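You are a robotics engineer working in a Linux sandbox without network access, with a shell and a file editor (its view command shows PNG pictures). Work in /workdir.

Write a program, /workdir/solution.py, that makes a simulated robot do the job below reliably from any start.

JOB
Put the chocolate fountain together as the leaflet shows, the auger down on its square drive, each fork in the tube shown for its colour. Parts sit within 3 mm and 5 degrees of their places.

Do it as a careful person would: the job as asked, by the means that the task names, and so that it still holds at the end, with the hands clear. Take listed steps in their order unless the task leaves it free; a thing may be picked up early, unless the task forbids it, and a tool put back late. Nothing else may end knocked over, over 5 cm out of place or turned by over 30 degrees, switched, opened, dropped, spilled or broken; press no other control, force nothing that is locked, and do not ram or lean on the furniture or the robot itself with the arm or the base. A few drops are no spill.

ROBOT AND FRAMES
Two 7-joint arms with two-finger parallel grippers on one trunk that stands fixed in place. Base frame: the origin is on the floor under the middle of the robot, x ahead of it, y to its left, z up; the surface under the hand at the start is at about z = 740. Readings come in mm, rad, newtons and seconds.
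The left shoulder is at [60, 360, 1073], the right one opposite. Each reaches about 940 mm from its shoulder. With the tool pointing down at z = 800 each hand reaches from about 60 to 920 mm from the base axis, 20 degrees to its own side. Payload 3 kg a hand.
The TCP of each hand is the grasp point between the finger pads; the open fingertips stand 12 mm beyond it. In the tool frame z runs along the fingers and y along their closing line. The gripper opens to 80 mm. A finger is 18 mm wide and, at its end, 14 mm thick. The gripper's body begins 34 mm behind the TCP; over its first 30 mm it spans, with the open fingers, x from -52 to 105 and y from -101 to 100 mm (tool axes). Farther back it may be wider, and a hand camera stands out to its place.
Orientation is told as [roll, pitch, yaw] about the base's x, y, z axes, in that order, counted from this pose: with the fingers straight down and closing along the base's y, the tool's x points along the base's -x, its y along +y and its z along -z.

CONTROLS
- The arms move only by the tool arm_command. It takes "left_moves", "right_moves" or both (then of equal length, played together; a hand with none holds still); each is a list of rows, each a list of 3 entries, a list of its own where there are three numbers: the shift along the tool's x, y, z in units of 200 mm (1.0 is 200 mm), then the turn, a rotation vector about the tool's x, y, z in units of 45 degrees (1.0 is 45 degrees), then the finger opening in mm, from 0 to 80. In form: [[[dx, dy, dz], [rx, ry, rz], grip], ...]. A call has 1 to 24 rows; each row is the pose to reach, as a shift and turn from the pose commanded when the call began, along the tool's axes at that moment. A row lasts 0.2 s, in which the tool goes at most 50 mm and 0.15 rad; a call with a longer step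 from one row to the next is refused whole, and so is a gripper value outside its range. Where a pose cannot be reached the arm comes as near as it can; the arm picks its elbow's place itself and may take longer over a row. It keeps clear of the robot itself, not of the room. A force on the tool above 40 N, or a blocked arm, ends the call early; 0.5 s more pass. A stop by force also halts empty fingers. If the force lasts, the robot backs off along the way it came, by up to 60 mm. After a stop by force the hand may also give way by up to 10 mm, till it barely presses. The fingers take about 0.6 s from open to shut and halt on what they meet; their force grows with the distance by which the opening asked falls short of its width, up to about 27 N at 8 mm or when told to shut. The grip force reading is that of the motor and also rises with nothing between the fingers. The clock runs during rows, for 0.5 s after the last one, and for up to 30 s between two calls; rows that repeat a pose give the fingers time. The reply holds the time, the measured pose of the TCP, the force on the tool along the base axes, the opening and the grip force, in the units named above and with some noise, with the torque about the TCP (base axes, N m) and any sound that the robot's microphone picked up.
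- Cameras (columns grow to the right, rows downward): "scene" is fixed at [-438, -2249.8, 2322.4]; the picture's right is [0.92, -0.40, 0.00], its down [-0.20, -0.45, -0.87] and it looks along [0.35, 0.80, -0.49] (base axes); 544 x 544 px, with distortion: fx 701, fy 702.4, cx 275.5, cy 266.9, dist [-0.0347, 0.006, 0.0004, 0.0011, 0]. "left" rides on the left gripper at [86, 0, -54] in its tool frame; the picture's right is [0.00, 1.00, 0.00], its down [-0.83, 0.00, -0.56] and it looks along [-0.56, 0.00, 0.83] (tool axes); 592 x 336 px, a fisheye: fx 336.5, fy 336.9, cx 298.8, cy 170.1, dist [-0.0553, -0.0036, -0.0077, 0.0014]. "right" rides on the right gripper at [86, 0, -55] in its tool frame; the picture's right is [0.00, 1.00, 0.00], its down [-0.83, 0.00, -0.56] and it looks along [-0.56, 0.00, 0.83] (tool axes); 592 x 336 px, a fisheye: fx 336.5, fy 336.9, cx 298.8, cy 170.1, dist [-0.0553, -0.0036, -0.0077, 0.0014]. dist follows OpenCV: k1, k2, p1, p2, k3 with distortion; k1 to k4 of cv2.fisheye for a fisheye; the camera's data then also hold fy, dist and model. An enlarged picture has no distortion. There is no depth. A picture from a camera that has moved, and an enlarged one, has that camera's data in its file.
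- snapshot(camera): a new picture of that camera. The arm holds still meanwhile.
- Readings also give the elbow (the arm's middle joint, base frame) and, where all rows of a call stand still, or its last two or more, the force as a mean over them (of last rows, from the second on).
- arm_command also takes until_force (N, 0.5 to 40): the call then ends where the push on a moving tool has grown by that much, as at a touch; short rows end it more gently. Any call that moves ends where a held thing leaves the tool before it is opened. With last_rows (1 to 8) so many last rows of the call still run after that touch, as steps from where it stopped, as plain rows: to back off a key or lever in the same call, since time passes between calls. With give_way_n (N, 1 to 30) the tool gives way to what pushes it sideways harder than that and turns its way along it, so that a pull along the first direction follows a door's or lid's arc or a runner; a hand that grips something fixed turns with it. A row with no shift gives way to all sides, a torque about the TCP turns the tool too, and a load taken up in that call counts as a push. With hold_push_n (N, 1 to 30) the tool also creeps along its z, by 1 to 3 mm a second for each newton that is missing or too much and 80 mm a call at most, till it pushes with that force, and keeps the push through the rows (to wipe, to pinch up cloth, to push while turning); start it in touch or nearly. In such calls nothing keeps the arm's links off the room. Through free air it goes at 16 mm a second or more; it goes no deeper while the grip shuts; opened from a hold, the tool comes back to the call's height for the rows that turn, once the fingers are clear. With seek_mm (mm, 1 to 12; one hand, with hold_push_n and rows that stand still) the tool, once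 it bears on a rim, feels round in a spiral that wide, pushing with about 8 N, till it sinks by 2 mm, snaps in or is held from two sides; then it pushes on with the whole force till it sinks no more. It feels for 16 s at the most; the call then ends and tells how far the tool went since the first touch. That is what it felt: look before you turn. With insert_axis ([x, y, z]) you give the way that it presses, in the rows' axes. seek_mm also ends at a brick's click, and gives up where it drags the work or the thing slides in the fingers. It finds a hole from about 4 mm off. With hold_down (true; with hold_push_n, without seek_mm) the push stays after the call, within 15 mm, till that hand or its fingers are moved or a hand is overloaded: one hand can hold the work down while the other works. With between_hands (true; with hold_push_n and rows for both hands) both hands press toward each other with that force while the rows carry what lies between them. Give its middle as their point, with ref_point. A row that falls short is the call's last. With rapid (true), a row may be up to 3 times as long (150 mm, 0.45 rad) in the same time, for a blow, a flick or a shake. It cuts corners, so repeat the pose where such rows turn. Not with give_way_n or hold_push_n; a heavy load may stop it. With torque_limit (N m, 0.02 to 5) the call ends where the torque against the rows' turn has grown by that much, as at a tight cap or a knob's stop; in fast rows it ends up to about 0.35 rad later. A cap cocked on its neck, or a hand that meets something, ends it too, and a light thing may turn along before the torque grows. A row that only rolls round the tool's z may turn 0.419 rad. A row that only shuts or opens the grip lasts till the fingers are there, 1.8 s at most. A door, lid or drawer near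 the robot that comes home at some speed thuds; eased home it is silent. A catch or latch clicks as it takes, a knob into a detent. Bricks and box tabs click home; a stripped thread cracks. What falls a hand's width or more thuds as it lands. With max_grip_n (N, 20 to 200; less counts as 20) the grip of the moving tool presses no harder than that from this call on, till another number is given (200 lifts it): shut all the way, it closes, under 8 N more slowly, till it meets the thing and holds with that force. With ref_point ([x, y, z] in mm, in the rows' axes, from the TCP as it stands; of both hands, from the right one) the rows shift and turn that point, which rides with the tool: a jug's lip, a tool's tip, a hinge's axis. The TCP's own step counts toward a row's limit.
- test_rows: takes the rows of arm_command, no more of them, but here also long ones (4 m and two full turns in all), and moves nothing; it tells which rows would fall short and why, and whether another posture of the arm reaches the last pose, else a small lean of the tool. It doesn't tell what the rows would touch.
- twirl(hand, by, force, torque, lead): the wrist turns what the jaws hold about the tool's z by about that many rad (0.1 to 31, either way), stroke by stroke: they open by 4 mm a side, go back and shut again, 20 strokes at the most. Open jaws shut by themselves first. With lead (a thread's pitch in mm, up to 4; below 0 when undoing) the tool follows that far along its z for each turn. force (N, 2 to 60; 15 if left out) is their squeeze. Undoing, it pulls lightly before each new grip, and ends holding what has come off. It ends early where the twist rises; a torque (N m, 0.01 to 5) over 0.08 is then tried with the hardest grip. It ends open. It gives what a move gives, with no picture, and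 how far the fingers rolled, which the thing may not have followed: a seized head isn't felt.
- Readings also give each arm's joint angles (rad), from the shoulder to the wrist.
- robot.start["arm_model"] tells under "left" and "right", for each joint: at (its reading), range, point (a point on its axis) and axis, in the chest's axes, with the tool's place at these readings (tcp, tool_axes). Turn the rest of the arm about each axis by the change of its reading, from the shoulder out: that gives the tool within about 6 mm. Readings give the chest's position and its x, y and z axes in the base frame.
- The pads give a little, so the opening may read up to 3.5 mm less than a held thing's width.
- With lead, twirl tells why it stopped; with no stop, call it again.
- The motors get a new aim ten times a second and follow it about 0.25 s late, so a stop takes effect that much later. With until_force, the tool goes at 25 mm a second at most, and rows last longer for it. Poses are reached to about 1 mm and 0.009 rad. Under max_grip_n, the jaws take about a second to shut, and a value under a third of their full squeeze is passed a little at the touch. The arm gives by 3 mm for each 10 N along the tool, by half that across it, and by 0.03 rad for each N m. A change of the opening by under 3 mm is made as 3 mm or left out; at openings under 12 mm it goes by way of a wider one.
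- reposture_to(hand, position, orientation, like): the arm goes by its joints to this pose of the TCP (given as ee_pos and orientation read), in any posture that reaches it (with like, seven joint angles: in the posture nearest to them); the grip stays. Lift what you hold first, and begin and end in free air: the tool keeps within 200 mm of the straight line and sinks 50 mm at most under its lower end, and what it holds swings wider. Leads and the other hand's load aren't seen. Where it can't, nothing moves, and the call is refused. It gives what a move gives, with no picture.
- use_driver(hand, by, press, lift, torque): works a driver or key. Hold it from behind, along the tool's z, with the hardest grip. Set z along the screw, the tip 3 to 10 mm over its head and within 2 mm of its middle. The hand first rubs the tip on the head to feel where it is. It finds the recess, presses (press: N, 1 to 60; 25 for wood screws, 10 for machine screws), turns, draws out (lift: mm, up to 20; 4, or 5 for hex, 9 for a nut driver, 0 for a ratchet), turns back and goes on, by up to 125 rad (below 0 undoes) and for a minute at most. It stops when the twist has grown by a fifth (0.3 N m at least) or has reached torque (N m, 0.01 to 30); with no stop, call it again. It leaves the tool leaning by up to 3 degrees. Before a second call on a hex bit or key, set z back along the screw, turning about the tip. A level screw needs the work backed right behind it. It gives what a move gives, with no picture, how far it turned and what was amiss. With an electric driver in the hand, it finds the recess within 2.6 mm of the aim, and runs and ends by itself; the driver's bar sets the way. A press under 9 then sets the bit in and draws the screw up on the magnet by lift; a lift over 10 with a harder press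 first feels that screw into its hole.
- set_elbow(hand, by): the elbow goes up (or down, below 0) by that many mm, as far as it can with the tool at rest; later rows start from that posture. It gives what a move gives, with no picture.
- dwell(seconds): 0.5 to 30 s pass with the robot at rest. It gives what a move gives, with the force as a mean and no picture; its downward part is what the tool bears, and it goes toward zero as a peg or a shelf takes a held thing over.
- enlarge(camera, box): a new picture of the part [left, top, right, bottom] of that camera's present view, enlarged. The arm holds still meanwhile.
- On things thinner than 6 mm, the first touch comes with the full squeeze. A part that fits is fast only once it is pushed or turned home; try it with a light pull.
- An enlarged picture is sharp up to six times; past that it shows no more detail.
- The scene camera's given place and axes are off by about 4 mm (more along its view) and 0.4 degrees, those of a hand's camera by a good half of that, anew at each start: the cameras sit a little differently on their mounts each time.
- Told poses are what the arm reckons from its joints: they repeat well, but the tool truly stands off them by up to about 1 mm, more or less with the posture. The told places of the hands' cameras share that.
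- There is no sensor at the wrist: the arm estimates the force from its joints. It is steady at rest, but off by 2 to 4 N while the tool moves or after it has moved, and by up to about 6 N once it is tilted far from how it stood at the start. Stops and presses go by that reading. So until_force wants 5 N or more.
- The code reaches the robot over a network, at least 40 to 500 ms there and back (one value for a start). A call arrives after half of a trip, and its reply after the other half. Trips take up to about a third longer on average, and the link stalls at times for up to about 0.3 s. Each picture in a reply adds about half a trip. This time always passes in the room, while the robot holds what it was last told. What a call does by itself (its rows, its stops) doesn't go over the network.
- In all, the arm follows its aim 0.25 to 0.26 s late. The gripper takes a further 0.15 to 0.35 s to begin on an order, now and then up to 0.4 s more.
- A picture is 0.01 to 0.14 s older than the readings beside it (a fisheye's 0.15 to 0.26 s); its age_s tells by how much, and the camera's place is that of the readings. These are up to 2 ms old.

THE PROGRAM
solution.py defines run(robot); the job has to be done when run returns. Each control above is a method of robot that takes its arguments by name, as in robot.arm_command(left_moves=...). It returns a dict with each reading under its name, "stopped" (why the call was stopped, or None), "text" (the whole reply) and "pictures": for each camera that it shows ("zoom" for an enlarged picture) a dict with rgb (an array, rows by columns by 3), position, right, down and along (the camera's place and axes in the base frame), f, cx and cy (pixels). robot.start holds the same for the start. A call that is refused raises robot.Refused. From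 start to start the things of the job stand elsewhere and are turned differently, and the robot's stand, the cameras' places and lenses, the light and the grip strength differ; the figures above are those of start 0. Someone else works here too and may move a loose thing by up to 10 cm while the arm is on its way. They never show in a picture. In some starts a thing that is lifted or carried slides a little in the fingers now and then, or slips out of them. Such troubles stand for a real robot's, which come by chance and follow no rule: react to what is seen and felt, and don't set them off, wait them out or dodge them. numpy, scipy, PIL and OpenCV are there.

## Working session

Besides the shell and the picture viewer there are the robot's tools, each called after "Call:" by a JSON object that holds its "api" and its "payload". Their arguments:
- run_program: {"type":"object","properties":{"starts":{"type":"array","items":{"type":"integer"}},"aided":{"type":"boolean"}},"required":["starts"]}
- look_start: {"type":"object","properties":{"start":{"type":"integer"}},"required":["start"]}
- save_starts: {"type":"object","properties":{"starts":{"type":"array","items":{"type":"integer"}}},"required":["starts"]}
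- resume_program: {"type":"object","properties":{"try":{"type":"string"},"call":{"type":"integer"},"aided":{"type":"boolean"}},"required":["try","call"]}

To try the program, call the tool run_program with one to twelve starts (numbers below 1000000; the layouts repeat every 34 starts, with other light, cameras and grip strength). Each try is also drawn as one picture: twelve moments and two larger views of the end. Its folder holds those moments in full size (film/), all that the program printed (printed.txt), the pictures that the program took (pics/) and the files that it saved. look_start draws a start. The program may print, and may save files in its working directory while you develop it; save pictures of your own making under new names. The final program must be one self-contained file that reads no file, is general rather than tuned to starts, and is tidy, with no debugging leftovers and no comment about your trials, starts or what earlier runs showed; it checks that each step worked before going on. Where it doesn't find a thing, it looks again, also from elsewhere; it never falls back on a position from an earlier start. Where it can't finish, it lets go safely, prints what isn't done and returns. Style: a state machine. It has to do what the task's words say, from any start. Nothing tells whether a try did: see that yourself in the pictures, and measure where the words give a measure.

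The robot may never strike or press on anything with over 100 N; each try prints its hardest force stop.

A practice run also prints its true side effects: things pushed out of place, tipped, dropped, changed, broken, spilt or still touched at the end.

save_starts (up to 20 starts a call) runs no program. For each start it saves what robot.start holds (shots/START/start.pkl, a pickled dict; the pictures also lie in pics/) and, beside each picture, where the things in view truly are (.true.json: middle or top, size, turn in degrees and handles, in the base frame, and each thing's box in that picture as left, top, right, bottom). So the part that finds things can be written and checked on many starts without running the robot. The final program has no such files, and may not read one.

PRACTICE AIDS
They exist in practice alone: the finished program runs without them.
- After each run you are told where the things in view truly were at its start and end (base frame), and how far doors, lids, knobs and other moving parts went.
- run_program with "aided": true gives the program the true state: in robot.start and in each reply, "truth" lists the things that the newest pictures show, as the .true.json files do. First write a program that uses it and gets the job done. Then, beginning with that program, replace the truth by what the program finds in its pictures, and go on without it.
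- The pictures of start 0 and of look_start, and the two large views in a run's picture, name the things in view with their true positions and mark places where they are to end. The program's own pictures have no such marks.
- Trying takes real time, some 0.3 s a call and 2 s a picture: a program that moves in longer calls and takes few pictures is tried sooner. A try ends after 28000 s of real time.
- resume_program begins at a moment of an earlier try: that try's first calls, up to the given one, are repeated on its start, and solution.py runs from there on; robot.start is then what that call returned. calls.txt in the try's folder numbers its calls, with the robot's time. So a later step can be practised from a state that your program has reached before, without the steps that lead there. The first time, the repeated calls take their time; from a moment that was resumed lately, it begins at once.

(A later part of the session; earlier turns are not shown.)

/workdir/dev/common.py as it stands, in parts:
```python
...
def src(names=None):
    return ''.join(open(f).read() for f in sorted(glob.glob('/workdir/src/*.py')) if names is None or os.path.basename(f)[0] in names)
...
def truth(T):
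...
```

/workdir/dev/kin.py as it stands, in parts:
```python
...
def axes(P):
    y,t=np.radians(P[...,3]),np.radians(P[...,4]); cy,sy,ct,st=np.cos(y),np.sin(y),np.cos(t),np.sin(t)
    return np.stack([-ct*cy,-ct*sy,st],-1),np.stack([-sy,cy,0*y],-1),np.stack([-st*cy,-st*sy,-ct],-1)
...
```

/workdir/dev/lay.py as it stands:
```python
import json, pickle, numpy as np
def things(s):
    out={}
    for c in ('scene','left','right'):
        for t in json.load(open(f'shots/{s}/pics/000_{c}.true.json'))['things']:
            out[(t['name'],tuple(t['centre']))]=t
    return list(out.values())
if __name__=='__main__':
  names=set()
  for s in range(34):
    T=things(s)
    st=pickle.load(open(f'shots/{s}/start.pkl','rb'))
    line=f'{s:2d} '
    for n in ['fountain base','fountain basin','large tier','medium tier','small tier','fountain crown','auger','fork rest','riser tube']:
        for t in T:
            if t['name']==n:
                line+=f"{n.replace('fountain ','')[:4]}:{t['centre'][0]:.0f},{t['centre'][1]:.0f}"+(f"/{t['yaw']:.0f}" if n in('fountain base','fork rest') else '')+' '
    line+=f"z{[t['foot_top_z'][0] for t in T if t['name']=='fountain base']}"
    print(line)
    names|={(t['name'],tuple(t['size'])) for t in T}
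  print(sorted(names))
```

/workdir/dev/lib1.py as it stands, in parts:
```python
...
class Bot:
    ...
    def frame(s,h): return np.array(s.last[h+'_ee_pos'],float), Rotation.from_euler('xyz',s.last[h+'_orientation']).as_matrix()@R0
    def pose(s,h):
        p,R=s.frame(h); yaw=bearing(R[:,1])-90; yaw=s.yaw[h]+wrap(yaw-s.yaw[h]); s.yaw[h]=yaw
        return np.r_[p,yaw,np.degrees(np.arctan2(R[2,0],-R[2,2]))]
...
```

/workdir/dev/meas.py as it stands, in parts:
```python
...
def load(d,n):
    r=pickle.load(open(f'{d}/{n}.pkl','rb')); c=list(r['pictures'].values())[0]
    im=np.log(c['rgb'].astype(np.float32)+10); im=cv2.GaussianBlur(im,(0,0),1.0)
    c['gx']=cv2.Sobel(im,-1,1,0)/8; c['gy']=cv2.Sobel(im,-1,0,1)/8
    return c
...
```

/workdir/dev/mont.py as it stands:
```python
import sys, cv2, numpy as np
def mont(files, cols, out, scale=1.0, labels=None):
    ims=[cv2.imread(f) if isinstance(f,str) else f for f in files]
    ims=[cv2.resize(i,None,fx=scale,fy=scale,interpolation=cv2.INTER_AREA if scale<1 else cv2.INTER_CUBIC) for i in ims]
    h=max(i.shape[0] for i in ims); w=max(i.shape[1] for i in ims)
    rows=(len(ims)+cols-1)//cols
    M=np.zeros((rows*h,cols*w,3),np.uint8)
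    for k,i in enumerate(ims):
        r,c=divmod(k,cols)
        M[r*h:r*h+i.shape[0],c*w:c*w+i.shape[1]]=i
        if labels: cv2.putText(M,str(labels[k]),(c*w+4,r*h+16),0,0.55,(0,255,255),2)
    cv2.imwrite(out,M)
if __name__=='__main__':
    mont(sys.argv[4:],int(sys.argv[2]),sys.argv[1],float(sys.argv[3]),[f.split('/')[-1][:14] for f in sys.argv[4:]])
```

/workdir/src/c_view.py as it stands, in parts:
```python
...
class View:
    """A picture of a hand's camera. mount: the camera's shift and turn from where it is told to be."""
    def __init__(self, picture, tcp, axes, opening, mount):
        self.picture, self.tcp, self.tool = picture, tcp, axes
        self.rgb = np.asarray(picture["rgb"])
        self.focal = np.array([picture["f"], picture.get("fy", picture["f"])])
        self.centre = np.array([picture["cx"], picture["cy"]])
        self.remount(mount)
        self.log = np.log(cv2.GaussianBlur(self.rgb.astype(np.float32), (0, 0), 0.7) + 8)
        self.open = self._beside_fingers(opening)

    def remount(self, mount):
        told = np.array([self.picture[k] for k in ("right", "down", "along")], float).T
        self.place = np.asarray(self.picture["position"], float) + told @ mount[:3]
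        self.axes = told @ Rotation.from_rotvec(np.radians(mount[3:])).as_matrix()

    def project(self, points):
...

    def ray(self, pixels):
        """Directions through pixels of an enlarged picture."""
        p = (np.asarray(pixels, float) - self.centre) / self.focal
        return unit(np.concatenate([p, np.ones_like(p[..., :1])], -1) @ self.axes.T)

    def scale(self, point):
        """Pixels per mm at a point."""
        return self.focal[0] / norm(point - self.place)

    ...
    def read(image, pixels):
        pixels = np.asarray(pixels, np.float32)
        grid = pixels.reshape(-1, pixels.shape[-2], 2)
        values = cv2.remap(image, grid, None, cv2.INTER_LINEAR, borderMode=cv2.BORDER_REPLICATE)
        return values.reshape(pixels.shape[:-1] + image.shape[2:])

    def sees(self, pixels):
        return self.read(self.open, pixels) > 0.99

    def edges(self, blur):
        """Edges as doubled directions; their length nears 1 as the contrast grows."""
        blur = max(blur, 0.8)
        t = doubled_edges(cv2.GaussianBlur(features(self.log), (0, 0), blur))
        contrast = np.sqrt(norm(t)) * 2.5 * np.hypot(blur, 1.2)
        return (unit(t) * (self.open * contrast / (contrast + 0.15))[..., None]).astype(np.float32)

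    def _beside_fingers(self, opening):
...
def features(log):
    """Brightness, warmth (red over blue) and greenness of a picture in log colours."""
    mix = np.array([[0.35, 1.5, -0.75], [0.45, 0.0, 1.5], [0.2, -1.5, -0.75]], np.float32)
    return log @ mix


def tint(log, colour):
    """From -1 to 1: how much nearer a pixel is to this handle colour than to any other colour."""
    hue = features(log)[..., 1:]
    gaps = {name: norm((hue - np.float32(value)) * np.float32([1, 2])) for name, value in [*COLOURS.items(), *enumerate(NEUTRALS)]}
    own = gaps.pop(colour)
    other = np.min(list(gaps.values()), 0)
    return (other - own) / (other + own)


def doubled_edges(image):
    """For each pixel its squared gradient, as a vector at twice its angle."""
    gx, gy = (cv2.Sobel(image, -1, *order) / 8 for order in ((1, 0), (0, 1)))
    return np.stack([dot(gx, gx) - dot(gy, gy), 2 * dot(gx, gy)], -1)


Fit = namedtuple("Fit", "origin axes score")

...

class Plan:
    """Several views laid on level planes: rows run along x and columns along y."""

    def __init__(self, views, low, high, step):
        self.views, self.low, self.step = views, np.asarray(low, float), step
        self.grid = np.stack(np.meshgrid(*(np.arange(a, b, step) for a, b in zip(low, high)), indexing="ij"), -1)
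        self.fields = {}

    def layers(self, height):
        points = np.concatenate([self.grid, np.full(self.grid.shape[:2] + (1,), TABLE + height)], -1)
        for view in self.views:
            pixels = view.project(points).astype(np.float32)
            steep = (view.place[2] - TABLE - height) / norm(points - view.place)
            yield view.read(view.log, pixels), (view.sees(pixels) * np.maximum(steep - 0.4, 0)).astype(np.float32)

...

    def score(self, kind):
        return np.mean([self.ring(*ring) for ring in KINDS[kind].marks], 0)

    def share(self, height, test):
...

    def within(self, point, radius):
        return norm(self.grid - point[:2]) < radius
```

```bash
cd /workdir; mkdir -p old; cp -r src old/src1
cat > src/a_head.py <<'E'
"""Assembles the chocolate fountain of the leaflet with two arms.

Lengths are in mm and angles in degrees. A pose is [x, y, z, yaw, pitch] of the TCP: the fingers
always close along a level line, yaw is the heading from the hand's camera to the TCP (it is not
wrapped, so it also tells how far the wrist is wound), and a positive pitch raises the camera.
"""
import itertools
from collections import Counter, namedtuple

import cv2
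import numpy as np
from scipy.ndimage import minimum_filter1d
from scipy.optimize import least_squares
from scipy.sparse.csgraph import dijkstra
from scipy.spatial.transform import Rotation

HANDS = ("left", "right")
OTHER = {"left": "right", "right": "left"}
SIDE = {"left": 1.0, "right": -1.0}
AXES = np.eye(3)
UP = AXES[2]
TABLE = 740.0


class Trouble(Exception):
    """A step has not worked out."""


# ------------------------------------------------------------------------------------- the kit

# Heights count from a thing's foot. width: what the fingers close on, with their tips depth below its top.
# body: (radius, from, to, and maybe x, y) of the cylinders that enclose it. rings, arcs and walls: the edges
# that show all round, those that show on the near side, and the outlines. marks: the rings that show from afar.
Kind = namedtuple("Kind", "height width depth body rings arcs walls marks", defaults=[()] * 5)

TUBE_PLACES = [(123.0, y) for y in (55.5, 18.5, -18.5, -55.5)]
TUBE_TOP = 94.0


def tier(height, skirt):
    return Kind(height, 45.0, 11.0, ((skirt, 0, 12), (0.8 * skirt, 12, 22), (23, 22, height)),
                ((19.15, height), (22.55, height)), ((skirt, 0), (22.55, height - 12)), (), ((19.2, height), (skirt, 0)))


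KINDS = {
    "base": Kind(100.0, 0.0, 0.0, ((76, 0, 40), (72, 40, 85), (15, 85, 115), (14, 14, 65, 0, -76),
                                   *((8, 0, TUBE_TOP, *place) for place in TUBE_PLACES),
                                   *((36, 0, 14, x, y) for x in (-55, 60, 117) for y in (-55, 55))),
                 ((12.5, 100),), ((15, 85), (15, 97.5)), ((15, 86, 97),), ((15, 97), (64, 85))),
    "basin": Kind(30.0, 36.4, 13.0, ((75, 0, 15), (95, 15, 40)), ((15, 30), (17.2, 30), (92.2, 40), (94.4, 40)), (), (),
                  ((93.2, 40), (93.2, 40), (15, 30))),
    "riser": Kind(69.0, 36.4, 22.0, ((23, 0, 40), (19, 40, 69)), ((15, 69), (17.2, 69)), ((22.5, 40), (18.2, 40), (22.5, 0)),
                  ((18.2, 44, 66), (22.5, 2, 38)), ((15, 69), (15, 69), (22.5, 40))),
    "large": tier(36.0, 66.0),
    "medium": tier(34.0, 53.0),
    "small": tier(33.0, 40.0),
    "crown": Kind(33.0, 57.0, 14.0, ((23, 0, 20), (29, 20, 33)), ((27.35, 33), (29.05, 33)), ((22.5, 0),), (), ((28.3, 33),)),
    "auger": Kind(205.0, 14.0, 17.0, ((14, 0, 170), (7, 170, 205)), ((6.4, 204.3),), ((6.8, 180),), ((7, 181, 203), (5.25, 166, 177))),
    "fork": Kind(144.0, 13.0, 17.0, ((3.5, 0, 74), (6.5, 74, 144)), (), (), ((2, 23, 61),)),
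    "pot": Kind(75.0, 0.0, 0.0, ((26, 0, 15), (19, 15, 75)), (), ((16, 75), (18.6, 75), (26, 1)), ((18.6, 32, 73),),
                ((17, 75), (26, 2))),
    "spigot": Kind(0.0, 0.0, 0.0, (), ((15, 0), (17.2, 0))),
    "tube": Kind(0.0, 0.0, 0.0, (), ((5.5, 0), (8, 0))),
}
TIERS = ("large", "medium", "small")
HANDLE_LENGTH = 70.0
FORK_BEDS = (20.0, 6.5)
POT_FLOOR = 8.0
FLIGHT_RADIUS, FLIGHT_PITCH, FLIGHT_TOP, FLIGHT_TURNS = 14.0, 26.0, -42.0, 5.6

# The leaflet's steps: each part, and how high over the table its top stands once it is seated.
STEPS = (("basin", 115.0), ("riser", 170.0), ("large", 157.0), ("riser", 226.0), ("medium", 213.0),
         ("riser", 282.0), ("small", 269.0), ("auger", 304.0), ("crown", 302.0))

# The leaflet leans on its stand. Its plan shows the forks in a column, the one at the base's +y on top.
LEAFLET_WIDTH, LEAFLET_LENGTH, LEAFLET_DEPTH, LEAFLET_LEAN = 420.0, 297.0, 193.0, 27.0
MARKS_ASIDE, MARKS_UP = 155.0, np.array([68.7, 54.4, 40.1, 25.9])

# Warmth and greenness (see features) of the handles, and of wood, dark wood and steel.
COLOURS = {"red": (1.95, -0.68), "yellow": (2.15, 0.68), "green": (0.1, 0.88), "blue": (-1.1, 0.0)}
NEUTRALS = ((0.8, 0.1), (1.4, 0.08), (0.15, 0.05))
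E
cat > src/b_geom.py <<'E'


# ------------------------------------------------------------------------------------ geometry

def norm(v):
    return np.linalg.norm(v, axis=-1)


def unit(v):
    return v / np.maximum(norm(v), 1e-9)[..., None]


def dot(a, b):
    return (a * b).sum(-1)


def wrap(angle, period=360.0):
    return (angle + period / 2) % period - period / 2


def heading(yaw):
    a = np.radians(yaw)
    return np.stack([np.cos(a), np.sin(a), 0 * a], -1)


def bearing(v):
    return np.degrees(np.arctan2(v[..., 1], v[..., 0]))


def turned(yaw):
    return Rotation.from_euler("z", yaw, degrees=True).as_matrix()


def frame_about(up, ahead):
    """Axes as columns, with z along up and x as near to ahead as can be."""
    side = unit(np.cross(up, ahead))
    return np.stack([np.cross(side, up), side, up], -1)


def pose_of(tcp, yaw, pitch):
    """A pose, or an array of them."""
    return np.stack(np.broadcast_arrays(*np.moveaxis(np.asarray(tcp, float), -1, 0), yaw, pitch), -1)


def tool_axes(pose):
    """The tool's x, y and z as columns."""
    ahead, pitch = heading(pose[..., 3]), np.radians(pose[..., 4])[..., None]
    return np.stack([UP * np.sin(pitch) - ahead * np.cos(pitch), heading(pose[..., 3] + 90),
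                     -UP * np.cos(pitch) - ahead * np.sin(pitch)], -1)


def shifted(pose, shift):
    return pose_of(pose[..., :3] + shift, pose[..., 3], pose[..., 4])


def backed(pose, by=55.0):
    """The pose from which a hand looks at what it is about to grip, and to which it draws back."""
    return shifted(pose, -by * tool_axes(pose)[..., 2])


def shoulder(hand):
    return np.array([60.0, 360.0 * SIDE[hand], 1073.0])


# -------------------------------------------------------------------------------------- things

# A wire is a pair of arrays: points on a thing's edges, and the directions along them. What shows
# depends on the eye, which is given in the thing's own axes.

def circle(radius, height=0.0, count=48):
    angles = np.arange(count) * 360.0 / count
    return radius * heading(angles) + height * UP, heading(angles + 90)


def segment(a, b, count):
    return np.linspace(a, b, count), np.tile(unit(b - a), (count, 1))


def joined(wires):
    return tuple(np.concatenate(part) for part in zip(*wires))


def near_side(wire, eye, least):
    near = dot(unit(wire[0][:, :2]), unit(eye[:2])) > least
    return wire[0][near], wire[1][near]


def rod(a, b, radius, eye, count=8):
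    along = unit(b - a)
    toward = eye - a - along * dot(eye - a, along)
    near = min(radius / norm(toward), 0.9)
    sides = [radius * (near * unit(toward) + way * np.sqrt(1 - near ** 2) * np.cross(along, unit(toward))) for way in (-1, 1)]
    return joined(segment(a + side, b + side, count) for side in sides)


def tube_wires():
    rims = [circle(radius, TUBE_TOP - KINDS["base"].height, 24) for radius, _ in KINDS["tube"].rings]
    return [(points + np.r_[place, 0], along) for place in TUBE_PLACES for points, along in rims]


def flight_wires(eye):
    """The rim of the auger's flight, a right-handed screw that ends on top along x."""
    angles = -np.arange(0, 360 * FLIGHT_TURNS, 9.0)
    points = FLIGHT_RADIUS * heading(angles) + UP * (FLIGHT_TOP + FLIGHT_PITCH * angles / 360)[:, None]
    along = unit(2 * np.pi * FLIGHT_RADIUS * heading(angles + 90) + FLIGHT_PITCH * UP)
    return [near_side((points - below * UP, along), eye, 0.0) for below in (0.0, 1.6)]


def fork_wires(eye):
    """The outline of a fork's handle, and its tines, which are spread along y."""
    rounding, middle = 2.2, -HANDLE_LENGTH / 2 * UP
    half = np.array([KINDS["fork"].width, KINDS["fork"].width, HANDLE_LENGTH]) / 2
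    corners = (half - rounding) * np.array(list(itertools.product((-1, 1), repeat=3))) + middle
    seen = (corners - eye) @ frame_about(unit(middle - eye), np.array([0.3, 1.0, 0.2]))
    outline = corners[cv2.convexHull((seen[:, :2] / seen[:, 2:]).astype(np.float32), returnPoints=False)[:, 0]]
    wires = [rod(np.array([0, 2.9 * way, -128.0]), np.array([0, 2.7 * way, -141.0]), 0.65, eye, 3) for way in (-1, 1)]
    for a, b in zip(outline, np.roll(outline, 1, 0)):
        out = unit(np.cross(b - a, a - eye))
        out *= rounding * np.sign(dot(out, a - middle))
        wires.append(segment(a + out, b + out, 20 if norm(b - a) > 20 else 8))
    return wires


class Thing:
    """Something of the kit, placed by the middle of its top and by its axes, with z from foot to top."""

    def __init__(self, kind, top, axes=AXES, colour=None):
        self.kind, self.top, self.axes, self.colour = kind, np.asarray(top, float), axes, colour
        self.shape, self.up = KINDS[kind], axes[:, 2]
        self.foot = self.top - self.shape.height * self.up
        self.lying = abs(self.up[2]) < 0.7
        self.name = f"{colour} fork" if colour else f"{kind} tier" if kind in TIERS else kind

    def at(self, top, axes=None):
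        return Thing(self.kind, top, self.axes if axes is None else axes, self.colour)

    def into(self, origin, axes):
        return self.at((self.top - origin) @ axes, axes.T @ self.axes)

    def out_of(self, origin, axes):
        return self.at(origin + axes @ self.top, axes @ self.axes)

    def wire(self, eye):
        """The edges that show from eye, in the base frame."""
        shape, eye = self.shape, (eye - self.top) @ self.axes
        wires = [circle(radius, height - shape.height) for radius, height in shape.rings]
        wires += [near_side(circle(radius, height - shape.height), eye, 0.25) for radius, height in shape.arcs]
        wires += [rod((low - shape.height) * UP, (high - shape.height) * UP, radius, eye, 4 + int((high - low) / 4))
                  for radius, low, high in shape.walls]
        if self.kind == "base":
            wires += tube_wires()
        elif self.kind == "auger":
            wires += flight_wires(eye)
        elif self.kind == "fork":
            wires += fork_wires(eye)
        points, along = joined(wires)
        return self.top + points @ self.axes.T, along @ self.axes.T

    def distance(self, points):
        x, y, z = np.moveaxis(((points - self.foot) @ self.axes).astype(np.float32), -1, 0)
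        least = np.inf
        for radius, low, high, *aside in self.shape.body:
            a, b = (np.hypot(x - aside[0], y - aside[1]) if aside else np.hypot(x, y)) - radius, np.maximum(low - z, z - high)
            least = np.minimum(least, np.hypot(np.maximum(a, 0), np.maximum(b, 0)) + np.minimum(np.maximum(a, b), 0))
        return least

    def balls(self):
        """Balls (x, y, z, radius) along the edges of its body."""
        balls = []
        for radius, low, high, *aside in self.shape.body:
            size = min(radius if radius < 15 else 7.0, (high - low) / 2)
            for z in np.linspace(low + size, high - size, 1 + int((high - low) / 18)):
                ring = circle(radius - size, z, 1 + int((radius - size) / 4))[0] + np.r_[aside or (0, 0), 0]
                balls += [np.r_[self.foot + self.axes @ point, size] for point in ring]
        return np.array(balls)
E
python - <<'E'
s=open('src/c_view.py').read()
a=s.index('Fit = namedtuple'); b=s.index('class Plan:')
new='''Fit = namedtuple("Fit", "thing score")


def fit(view, thing, shifts, turns=(), pivot=None):
    """Lays a thing on the edges of a view. It may go by each of the shifts and turns (base axes), either way."""
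    moves = np.array([np.r_[shift, 0, 0, 0] for shift in shifts] + [np.r_[0, 0, 0, np.radians(turn)] for turn in turns])
    pivot = thing.top if pivot is None else pivot
    points, along = thing.wire(view.place)
    scale, chance = view.scale(points.mean(0)), np.random.default_rng(0)

    def placed(amounts, at=points):
        change = np.atleast_2d(amounts) @ moves
        turn = Rotation.from_rotvec(change[:, 3:]).as_matrix()
        return view.project(pivot + change[:, None, :3] + (at - pivot) @ turn.transpose(0, 2, 1))

    def linear(amounts):
        pixels = placed(amounts)[0]
        normal = unit(placed(amounts, points + 0.1 * along)[0] - pixels)[:, ::-1] * [1, -1]
        rates = dot(placed(amounts + 0.01 * np.eye(len(moves))) - pixels, normal).T * 100 / scale
        return pixels, normal, np.stack([normal[:, 0] ** 2 - normal[:, 1] ** 2, 2 * normal[:, 0] * normal[:, 1]], -1), rates

    kept = np.zeros((1, len(moves)))
    for blur, count, spread in ((0.7, 1500 * len(moves), None), (0.45, 2000, 0.8), (0.25, 1000, 0.35)):
        _, _, doubled, rates = linear(kept[0])
        if spread is None:
            trials = chance.uniform(-1, 1, (count, len(moves)))
        else:
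            shape = np.linalg.inv(rates.T @ rates / len(rates) / spread ** 2 + 9 * np.eye(len(moves)))
            trials = kept[np.arange(count) % len(kept)] + chance.multivariate_normal(0 * kept[0], shape, count)
        trials, some = np.clip(np.r_[kept, trials], -1, 1), slice(None, None, 1 + len(points) // 150)
        scores = dot(view.read(view.edges(blur * scale), placed(trials, points[some])), doubled[some]).mean(1)
        kept = trials[np.argsort(0.01 * dot(trials, trials) - scores)[:count // 100]]

    amounts, edges = kept[0], view.edges(0.15 * scale)
    for window in (0.6, 0.5, 0.4, 0.4):
        pixels, normal, doubled, rates = linear(amounts)
        offsets = np.linspace(-window, window, 25)
        strength = dot(view.read(edges, pixels[:, None] + scale * offsets[:, None] * normal[:, None]), doubled[:, None])
        off = offsets[strength.argmax(1)]
        weight = np.maximum(strength.max(1), 0) ** 2 * (np.abs(off) < window) / (1 + (off / 0.25) ** 2)
        weight *= 600 / (weight.sum() + 1)
        amounts = amounts + np.linalg.solve(rates.T * weight @ rates + 4 * np.eye(len(moves)), rates.T @ (weight * off) - 4 * amounts)
    seen = view.sees(pixels[None])[0]
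    change = amounts @ moves
    moved = thing.at(thing.top - pivot).out_of(pivot + change[:3], Rotation.from_rotvec(change[3:]).as_matrix())
    return Fit(moved, float(strength[:, 6:-6].max(1).sum() / max(seen.sum(), 0.4 * len(seen))))


def best(options):
    """The fit or errand with the highest score."""
    return max(options, key=lambda option: option.score)


'''
s=s[:a]+new+s[b:]
s=s.replace('''        self.open = self._beside_fingers(opening)
''','''        self.open, self.blurred = self._beside_fingers(opening), {}
''')
s=s.replace('''        blur = max(blur, 0.8)
        t = doubled_edges(cv2.GaussianBlur(features(self.log), (0, 0), blur))
        contrast = np.sqrt(norm(t)) * 2.5 * np.hypot(blur, 1.2)
        return (unit(t) * (self.open * contrast / (contrast + 0.15))[..., None]).astype(np.float32)
''','''        blur = max(round(blur * 2) / 2, 0.8)
        if blur not in self.blurred:
            t = doubled_edges(cv2.GaussianBlur(features(self.log), (0, 0), blur))
            contrast = np.sqrt(norm(t)) * 2.5 * np.hypot(blur, 1.2)
            self.blurred[blur] = (unit(t) * (self.open * contrast / (contrast + 0.15))[..., None]).astype(np.float32)
        return self.blurred[blur]
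''')
a=s.index('    def ray(self'); b=s.index('    def scale(self')
s=s[:a]+s[b:]
s=s.replace('''    def score(self, kind):
        return np.mean([self.ring(*ring) for ring in KINDS[kind].marks], 0)
''','''    def score(self, kind, lift=0.0):
        """For each place, how well an upright thing of this kind shows there, with its foot lift over the table."""
        return np.mean([self.ring(radius, height + lift) for radius, height in KINDS[kind].marks], 0)
''')
a=s.index('    def within(self')
s=s[:a].rstrip()+'\n'
open('src/c_view.py','w').write(s)
E
cat > src/d_survey.py <<'E'


# -------------------------------------------------------------------------------------- survey

def wood_of(plan):
    """The features of the table top."""
    return np.median(np.concatenate([features(log)[weight > 0.3] for log, weight in plan.layers(0.0)]), 0)


def find_base(plan, bare):
    """The base, by its housing or else by the basin on it. Its dark plate and its tubes tell its heading."""
    axis, score = plan.peak(plan.score("base") if bare else plan.score("basin", STEPS[0][1] - KINDS["basin"].height))
    if score < 0.3:
        raise Trouble("the base is not in sight")
    level = wood_of(plan)[0]
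    dark = plan.share(12.0, lambda log: features(log)[..., 0] < level - 0.6)
    turns = turned(np.arange(360.0))[:, :2, :2]

    def around(image, points):
        return plan.at(image, axis + np.array(points, float) @ turns.transpose(0, 2, 1)).mean(1)
    plate = around(dark, [(x, y) for x in (100, 112, 124, 136) for y in range(-74, 75, 12)])
    beyond = around(dark, [(x, y) for x in (100, 112, 124, 136) for y in (-90, 90)] + [(152, y) for y in range(-74, 75, 21)])
    tubes = around(cv2.dilate(plan.ring(7.0, TUBE_TOP), np.ones((5, 5))), TUBE_PLACES)
    return Thing("base", np.r_[axis, TABLE + KINDS["base"].height], turned(np.argmax(plate - 0.5 * beyond + tubes)))


def plan_distance(points, things):
    """How far places lie from the outlines of things, as seen from above."""
    least = np.full(points.shape[:-1], np.inf)
    for thing in things:
        for radius, low, high, *aside in thing.shape.body:
            a, b = (thing.foot[:2] + thing.axes[:2] @ np.r_[aside or (0, 0), z] for z in (low, high))
            share = np.clip(dot(points - a, b - a) / max(dot(b - a, b - a), 1.0), 0, 1)
            least = np.minimum(least, norm(points - a - share[..., None] * (b - a)) - radius)
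    return least


def find_parts(plan, kinds, known):
    """Upright parts of these kinds, the plainest first, each beside what is known by then."""
    found, gaps = [], plan_distance(plan.grid, known)
    for kind in sorted(kinds, key=("basin", "large", "pot", "crown", "riser", "small", "medium").index):
        score = plan.score(kind)
        if kind == "pot":
            blue = plan.share(25.0, lambda log: tint(log, "blue") > -0.1)
            score = score * np.minimum(1, 3 * cv2.GaussianBlur(blue.astype(np.float32), (0, 0), 12 / plan.step))
        radius = max(body[0] for body in KINDS[kind].body)
        place, peak = plan.peak(score * (gaps > radius - 10))
        if peak > 0.28:
            found.append(Thing(kind, np.r_[place, TABLE + KINDS[kind].height]))
            gaps = np.minimum(gaps, plan_distance(plan.grid, found[-1:]))
    return found


def lying_fork(colour, middle, yaw, bed):
    """A fork with the middle of its handle at this place and height, and its tines along yaw."""
    return Thing("fork", np.r_[middle[:2], TABLE + bed] - HANDLE_LENGTH / 2 * heading(yaw), frame_about(-heading(yaw), UP), colour)


def find_forks(plan, colours, known):
    """Lying forks, by the coloured strips of their handles. They are taken to point away from the robot."""
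    found, free = [], plan_distance(plan.grid, known) > 0
    for colour in colours:
        share = plan.share(19.0, lambda log: tint(log, colour) > 0.1) * free
        strips = []
        for outline in cv2.findContours((share > 0.4).astype(np.uint8), cv2.RETR_EXTERNAL, cv2.CHAIN_APPROX_NONE)[0]:
            a, b, c, _ = plan.low + plan.step * cv2.boxPoints(cv2.minAreaRect(outline))[:, ::-1]
            short, long = sorted((b - a, c - b), key=norm)
            strips.append((np.hypot((norm(long) - HANDLE_LENGTH) / 25, (norm(short) - 14) / 12), (a + c) / 2, wrap(bearing(long), 180)))
        misfit, middle, yaw = min(strips, key=lambda strip: strip[0], default=(np.inf, None, None))
        if misfit < 1.3:
            found.append(lying_fork(colour, middle, yaw, FORK_BEDS[0]))
    return found


def leaflet_marks(feet):
    """Where the plan's four marks stand, over these points of the leaflet's lower edge."""
    lean = np.radians(LEAFLET_LEAN)
    return feet[..., None, :] + MARKS_UP[:, None] * np.array([np.sin(lean), 0, np.cos(lean)])


def read_marks(view, low, high):
    """The colours of the plan's marks from the top down, the point of the lower edge under them, and a score."""
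    x, y = np.meshgrid(*(np.arange(a, b, 0.8) for a, b in zip(low, high)))
    feet = np.stack([x.ravel(), y.ravel(), np.full(x.size, TABLE)], -1)
    pixels = view.project(leaflet_marks(feet)).transpose(1, 0, 2).reshape(-1, x.shape[1], 2)
    blur = view.scale(feet.mean(0))
    tints = {colour: view.read(cv2.GaussianBlur(tint(view.log, colour), (0, 0), blur) * view.open, pixels).reshape(4, -1)
             for colour in COLOURS}
    scores = {order: np.min([tints[colour][row] for row, colour in enumerate(order)], 0) for order in itertools.permutations(COLOURS)}
    order = max(scores, key=lambda option: scores[option].max())
    return order, feet[scores[order].argmax()], float(scores[order].max())


def solve_mounts(sightings, base):
    """From (hand, view, the base as it shows there): each camera's shift and turn on its mount, and the base."""
    marks = np.array([(0, 0, 0), (0, 0, -15), (30, 0, -6), *((*place, -6) for place in TUBE_PLACES)])
    pixels = [view.project(seen.top + marks @ seen.axes.T) for _, view, seen in sightings]

    def unpacked(values):
        return dict(zip(HANDS, values[3:].reshape(2, 6))), base.at(base.top + np.r_[values[:2], 0], turned(values[2]) @ base.axes)

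    def gaps(values):
        mounts, moved = unpacked(values)
        rows = [values[3:] / np.tile([3, 3, 3, 0.3, 0.3, 0.3], 2)]
        for (hand, view, _), seen in zip(sightings, pixels):
            view.remount(mounts[hand])
            rows.append((view.project(moved.top + marks @ moved.axes.T) - seen).ravel() / view.scale(base.top) / 0.5)
        return np.concatenate(rows)
    return unpacked(least_squares(gaps, np.zeros(15), loss="soft_l1").x)


class Room:
    """The table with its walls, the leaflet's stand, and the things on it that are no part of the job."""

    STRANGE_HEIGHT, SHELF_HEIGHT, SHELF_DEPTH = 112.0, 480.0, 260.0

    def __init__(self, plan, things, marks_foot):
        self.plan = Plan(plan.views, plan.low - 100, plan.grid[-1, -1] + 100, 4.0)
        self.leaflet = marks_foot[:2] + [0, MARKS_ASIDE]
        self.far = self.leaflet[0] + LEAFLET_DEPTH
        wood, (x, y) = wood_of(self.plan), np.moveaxis(self.plan.grid, -1, 0)

        def not_wood(log):
            bright, warm, green = np.moveaxis(features(log) - wood, -1, 0)
            return ((np.abs(warm) > 0.33) | (np.abs(green) > 0.09) | (bright < -1.0)) & (log.max(-1) < np.log(245))
        other, raised = self.plan.share(0.0, not_wood), self.plan.share(35.0, not_wood)
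        covered = (plan_distance(self.plan.grid, things) < 0).astype(np.uint8)
        ours = cv2.fillConvexPoly(np.zeros_like(covered), cv2.convexHull(cv2.findNonZero(covered)), 1) > 0

        walled = np.median(other[(x[:, 0] > x[ours].min()) & (x[:, 0] < x[ours].max() - 60)], 0) > 0.5
        walled = (minimum_filter1d(walled, 8, origin=-4) & (y[0] > y[ours].max() - 8)) | (y[0] > y[ours].max() + 150)
        self.left = max(y[0, walled.argmax()] if walled.any() else y.max(), y[ours].max()) + 4

        beside = (spread(ours, 4.0) > 25) & (y < self.left - 60) & (x < self.leaflet[0] - 30) & (x > x[ours].min())
        strange = cv2.morphologyEx((beside & (other > 0.5) & (raised > 0.4)).astype(np.uint8), cv2.MORPH_OPEN, np.ones((3, 3)))
        self.strange = spread(strange > 0, 4.0)
        table = ours | (self.plan.share(0.0, lambda log: ~not_wood(log)) > 0.45)
        self.inland = spread(cv2.morphologyEx(table.astype(np.uint8), cv2.MORPH_CLOSE, np.ones((5, 5))) == 0, 4.0)

    def distance(self, points):
        x, y, z = np.moveaxis(points, -1, 0)
        z, lean = z - TABLE, np.radians(LEAFLET_LEAN)
        shelf = np.hypot(np.maximum(self.far - self.SHELF_DEPTH - x, 0), np.maximum(self.SHELF_HEIGHT - z, 0))
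        leaflet = np.max([(self.leaflet[0] - x) * np.cos(lean) + z * np.sin(lean), np.abs(y - self.leaflet[1]) - LEAFLET_WIDTH / 2,
                          z - LEAFLET_LENGTH * np.cos(lean)], 0)
        strange = np.hypot(self.plan.at(self.strange, points), np.maximum(z - self.STRANGE_HEIGHT, 0))
        return np.min([z + 8, self.far - x, self.left - y, shelf, leaflet - 4, strange], 0)


def spread(mask, step):
    """For each place of a plan, how far it lies from the mask."""
    return np.minimum(cv2.distanceTransform((~mask).astype(np.uint8), cv2.DIST_L2, 5) * step, 1000.0)
E
cat > dev/t1.py <<'E'
from common import *
exec(src('abcd'))
from lay import things
ims=[]
for f in sorted(glob.glob('runs/00[89]*/survey.pkl')):
    o,T=pickle.load(open(f,'rb')); T=truth(T)
    t0=time.time()
    V=[View(c,p[0],p[1],80,np.zeros(6)) for h,k,c,p in o if k=='snap']
    pl=Plan(V,(290,-480),(1060,700),1.5)
    b=find_base(pl,True); line=f[5:16]+f" base {norm(b.top[:2]-T['base'][0][:2]):.0f}/{wrap(bearing(b.axes[:,0])-T['base'][0][3]):.0f}"
    P=find_parts(pl,[k for k,_ in STEPS if k!='auger']+['pot'],[b])
    for p in P: line+=f" {p.kind[:3]}{min(norm(p.top[:2]-t[:2]) for t in T[p.kind]):.0f}"
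    F=find_forks(pl,COLOURS,[b]+P)
    for p in F:
        c=(p.top+p.foot)/2; t=min(T['fork'],key=lambda t:norm(c[:2]-t[:2])); line+=f" {p.colour[0]}{norm(c[:2]-t[:2]):.0f}/{wrap(bearing(-p.up)-t[3]-90):.0f}"
    h,k,c,p=o[-1]; v=View(c,p[0],p[1],80,np.zeros(6)); order,foot,sc=read_marks(v,(780,-280),(980,80))
    L=T['leaflet'][0]; tf=L[:2]-96*heading(L[3]+90)[:2]+155*heading(L[3])[:2]
    line+=f" {''.join(c[0] for c in order)} {sc:.2f} {(foot[:2]-tf).round()}"
    R=Room(pl,[b]+P+F,foot); print(line,'left',R.left,'far',round(R.far),round(time.time()-t0,1))
    a=np.dstack([np.clip(R.inland*3,0,255),np.clip(plan_distance(R.plan.grid,[b]+P+F)*20,0,120),(R.strange<1)*255]).astype(np.uint8)
    ims.append(np.ascontiguousarray(a[::-1,::-1]))
mont(ims,5,'v/a.png',1)
E
python dev/t1.py
```

```text
Traceback (most recent call last):
  File "/workdir/dev/t1.py", line 17, in <module>
    L=T['leaflet'][0]; tf=L[:2]-96*heading(L[3]+90)[:2]+155*heading(L[3])[:2]
      ~^^^^^^^^^^^
KeyError: 'leaflet'
```

```bash
cd /workdir; sed -i "s/    L=T\['leaflet'\]\[0\]; tf=/    L=T.get('leaflet',[np.zeros(4)])[0]; tf=/" dev/t1.py; python dev/t1.py
```

```text
008_start27 base 3/-1 bas5 lar7 cro2 ris2 ris1 ris2 sma6 med9 r1/1 y3/2 g0/-1 b0/1 rygb -0.00 [ 625. -184.] left 680.0 far 973 15.6
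009_start15 base 3/1 bas4 lar5 cro2 ris3 ris4 ris5 sma4 med8 r2/-0 y3/-0 g2/0 b2/0 rygb -0.00 [-106. -124.] left 580.0 far 973 14.6
009_start19 base 4/1 bas2 lar2 cro2 ris3 ris4 ris2 sma0 med4 r3/2 y3/2 g3/-1 b3/0 rygb -0.00 [-134. -190.] left 640.0 far 973 14.7
009_start2/ base 1/-1 bas1 lar1 cro0 ris2 ris1 ris2 sma0 med3 r2/-1 y1/-2 g1/0 b4/6 rygb -0.00 [ -86. -146.] left 592.0 far 973 12.7
009_start22 base 3/-1 bas1 lar4 cro2 ris1 ris1 ris2 sma1 med8 r2/-1 y2/-3 g2/1 b2/-1 rygb -0.00 [ -48. -239.] left 636.0 far 973 12.0
009_start25 base 3/-0 bas2 lar3 cro0 ris2 ris4 ris1 sma0 med4 r4/0 y5/0 g4/0 b1/0 rygb -0.00 [ -53. -155.] left 584.0 far 973 12.1
009_start30 base 2/0 bas2 lar2 pot2 cro1 ris1 ris1 ris1 sma2 med3 r1/-1 y2/1 g1/1 b1/1 rygb -0.00 [ -97. -226.] left 636.0 far 973 12.4
009_start7/ base 2/0 bas0 lar4 cro1 ris2 ris7 ris8 sma2 med9 r2/-1 y3/-2 g2/-0 b3/-2 rygb -0.00 [ -48. -236.] left 640.0 far 973 14.1
009_start8/ base 5/0 bas2 lar4 pot6 cro12 ris5 ris7 ris6 sma5 med6 r4/0 y1/1 g4/1 b2/1 rygb -0.00 [-105. -171.] left 588.0 far 973 15.0
```

```bash
cd /workdir; cat > dev/t5.py <<'E'
from common import *
exec(src('abcd'))
ims=[]
for f in sorted(glob.glob('runs/00[89]*/survey.pkl')):
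    o,T=pickle.load(open(f,'rb')); T=truth(T)
    V=[View(c,p[0],p[1],80,np.zeros(6)) for h,k,c,p in o if k=='snap']
    line=f[5:16]+' pot '
    P=np.r_[T['pot'][0][:2],770]
    for v in V[:3]:
        px=v.project(P[None]-18*unit((P-v.place)*[1,1,0]))
        if v.sees(px[None])[0,0]: line+=str(features(v.read(v.log,px[None])[0,0]).round(2))
    print(line)
    if 'leaflet' not in T: continue
    h,k,c,p=o[-1]; v=View(c,p[0],p[1],80,np.zeros(6))
    L=T['leaflet'][0]; a=heading(L[3]+90); r=heading(L[3]); foot=np.r_[L[:2],740]-96*a; up=a*np.sin(np.radians(27))+UP*np.cos(np.radians(27))
    u,w=np.meshgrid(np.arange(120,190,0.25),np.arange(90,0,-0.25))
    px=v.project(foot+u[...,None]*r+w[...,None]*up); im=v.read(v.rgb,px); F=features(v.read(v.log,px))
    ims.append(np.ascontiguousarray(im[...,::-1]))
    paper=np.median(F.reshape(-1,3)[F[...,0].ravel()>np.percentile(F[...,0],70)],0); line=f'     paper {paper.round(2)} sc {v.scale(foot):.2f}'
    G=cv2.GaussianBlur(F,(0,0),4)
    for cname,cv in COLOURS.items():
        d=dot(G[...,1:]-paper[1:],unit(np.array(cv)*[1,3])); i=np.unravel_index(d.argmax(),d.shape); line+=f' {cname[0]} {u[i]:.0f},{w[i]:.0f} {G[i][1:].round(2)}'
    print(line)
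mont(ims,8,'v/a.png',0.8)
E
python dev/t5.py
```

```text
008_start27 pot [ 4.37 -0.41  0.07][ 4.34 -0.4   0.07]
009_start15 pot [ 4.1  -0.25  0.08][ 4.18 -0.25  0.07][ 3.94 -0.08  0.07]
     paper [5.27 0.37 0.04] sc 0.97 r 160,26 [ 1.27 -0.43] y 160,40 [1.4  0.29] g 160,54 [0.25 0.5 ] b 160,68 [-0.44 -0.02]
009_start19 pot [ 4.44 -0.24  0.08]
     paper [5.24 0.36 0.05] sc 0.91 r 156,26 [ 1.28 -0.4 ] y 156,40 [1.35 0.31] g 156,54 [0.22 0.53] b 156,68 [-0.45 -0.01]
009_start2/ pot [ 4.44 -0.32  0.04]
     paper [5.24 0.33 0.02] sc 0.98 r 156,29 [ 1.25 -0.46] y 156,43 [1.38 0.3 ] g 156,57 [0.17 0.53] b 156,71 [-0.57 -0.04]
009_start22 pot [ 4.3  -0.29  0.06][ 4.39 -0.35  0.03][ 4.34 -0.39  0.07]
     paper [5.57 0.02 0.01] sc 1.00 r 154,26 [ 1.12 -0.44] y 154,40 [1.29 0.3 ] g 154,54 [0.07 0.51] b 154,68 [-0.65 -0.04]
009_start25 pot [ 4.09 -0.02  0.02][ 4.3  -0.07  0.02][ 4.11 -0.14  0.03]
     paper [5.52 0.26 0.08] sc 1.04 r 155,30 [ 1.5  -0.47] y 154,44 [1.63 0.38] g 154,58 [0.37 0.57] b 154,72 [-0.4  -0.07]
009_start30 pot [ 4.24 -0.48  0.05][ 4.14 -0.44  0.03][ 4.03 -0.44  0.03]
     paper [5.13 0.28 0.04] sc 0.94 r 155,27 [ 1.23 -0.43] y 155,41 [1.34 0.29] g 155,55 [0.13 0.54] b 155,69 [-0.52 -0.04]
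009_start7/ pot [ 4.17 -0.21  0.08][ 4.26 -0.24  0.06]
     paper [5.1  0.34 0.05] sc 1.00 r 156,25 [ 1.29 -0.44] y 156,39 [1.46 0.33] g 156,53 [0.2  0.55] b 156,67 [-0.54 -0.03]
009_start8/ pot [ 4.25 -0.48  0.01][ 4.22 -0.44  0.02][ 4.21 -0.38  0.04]
     paper [ 5.23  0.17 -0.  ] sc 0.96 r 156,31 [ 1.08 -0.45] y 156,45 [1.25 0.28] g 156,59 [0.05 0.49] b 156,73 [-0.69 -0.07]
```

```bash
cd /workdir; python - <<'E'
s=open('src/d_survey.py').read()
s=s.replace('''            blue = plan.share(25.0, lambda log: tint(log, "blue") > -0.1)
''','''            warmth = plan.wood[1]
            blue = plan.share(25.0, lambda log: features(log)[..., 1] < warmth - 0.75)
''')
s=s.replace('''    blur = view.scale(feet.mean(0))
    tints = {colour: view.read(cv2.GaussianBlur(tint(view.log, colour), (0, 0), blur) * view.open, pixels).reshape(4, -1)
             for colour in COLOURS}
''','''    near, around = (cv2.GaussianBlur(hue(view.log), (0, 0), size * view.scale(feet.mean(0))) for size in (1.0, 7.0))
    spots, tints = view.read((near - around) * view.open[..., None], pixels).reshape(4, -1, 2), {}
    for colour, value in COLOURS.items():
        way = unit(np.subtract(value, NEUTRALS["steel"]))
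        tints[colour] = spots @ way - np.abs(spots @ [-way[1], way[0]])
''')
a=s.index('def wood_of'); b=s.index('def find_base')
s=s[:a]+s[b:]
s=s.replace('''    level = wood_of(plan)[0]
    dark = plan.share(12.0, lambda log: features(log)[..., 0] < level - 0.6)''','''    dark = plan.share(12.0, lambda log: features(log)[..., 0] < plan.wood[0] - 0.6)''')
s=s.replace('''            warmth = plan.wood[1]
''','').replace('< warmth - 0.75','< plan.wood[1] - 0.75')
s=s.replace("wood, (x, y) = wood_of(self.plan), np.moveaxis(self.plan.grid, -1, 0)","x, y = np.moveaxis(self.plan.grid, -1, 0)").replace("features(log) - wood,","features(log) - plan.wood,")
open('src/d_survey.py','w').write(s)
s=open('src/c_view.py').read()
s=s.replace('''        self.fields = {}

''','''        self.fields = {}
        self.wood = np.median(np.concatenate([features(log)[weight > 0.3] for log, weight in self.layers(0.0)]), 0)

''')
a=s.index('def tint('); b=s.index('def doubled_edges')
s=s[:a]+'''def hue(log):
    return features(log)[..., 1:] * np.float32([1, 2])


def tint(log, colour):
    """From -1 to 1: how much nearer a pixel is to this handle colour than to any other colour."""
    hues = hue(log)
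    gaps = {name: norm(hues - np.float32(value)) for name, value in {**COLOURS, **NEUTRALS}.items()}
    own = gaps.pop(colour)
    other = np.min(list(gaps.values()), 0)
    return (other - own) / (other + own)


'''+s[b:]
open('src/c_view.py','w').write(s)
s=open('src/a_head.py').read()
a=s.index('# Warmth and greenness')
s=s[:a]+'''# The hues of the handles, and of what else lies about.
COLOURS = {"red": (1.95, -1.36), "yellow": (2.15, 1.36), "green": (0.1, 1.76), "blue": (-1.1, 0.0)}
NEUTRALS = {"wood": (0.8, 0.2), "dark wood": (1.4, 0.16), "steel": (0.15, 0.1)}
'''
open('src/a_head.py','w').write(s)
E
python dev/t1.py
```

```text
008_start27 base 3/-1 bas5 lar7 pot6 cro2 ris2 ris1 ris2 sma6 med9 r1/1 y3/2 g0/-1 b0/1 bgyr 0.66 [735. 157.] left 680.0 far 1083 14.1
009_start15 base 3/1 bas4 lar5 pot4 cro2 ris3 ris4 ris5 sma4 med8 r2/-0 y3/-0 g2/0 b2/0 bgyr 0.66 [-0. -4.] left 580.0 far 1079 14.0
009_start19 base 4/1 bas2 lar2 pot2 cro2 ris3 ris4 ris2 sma0 med4 r3/2 y3/2 g3/-1 b3/0 bgyr 0.66 [-2. -2.] left 640.0 far 1105 13.7
009_start2/ base 1/-1 bas1 lar1 pot2 cro0 ris2 ris1 ris2 sma0 med3 r2/-1 y1/-2 g1/0 b4/6 bgyr 0.73 [ 4. -3.] left 592.0 far 1063 13.6
009_start22 base 3/-1 bas1 lar4 pot1 cro2 ris1 ris1 ris2 sma1 med8 r2/-1 y2/-3 g2/1 b2/-1 bgyr 0.65 [-1.  1.] left 636.0 far 1020 14.0
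009_start25 base 3/-0 bas2 lar3 pot2 cro0 ris2 ris4 ris1 sma0 med4 r4/0 y5/0 g4/0 b1/0 bgyr 0.69 [ 6. -0.] left 584.0 far 1031 14.2
009_start30 base 2/0 bas2 lar2 pot2 cro1 ris1 ris1 ris1 sma2 med3 r1/-1 y2/1 g1/1 b1/1 bgyr 0.61 [ 1. -1.] left 636.0 far 1071 12.2
009_start7/ base 2/0 bas0 lar4 pot2 cro1 ris2 ris7 ris8 sma2 med9 r2/-1 y3/-2 g2/-0 b3/-2 bgyr 0.73 [-2. -1.] left 640.0 far 1019 10.9
009_start8/ base 5/0 bas2 lar4 pot6 cro12 ris5 ris7 ris6 sma5 med6 r4/0 y1/1 g4/1 b2/1 bgyr 0.67 [ 6. -1.] left 588.0 far 1084 10.7
```

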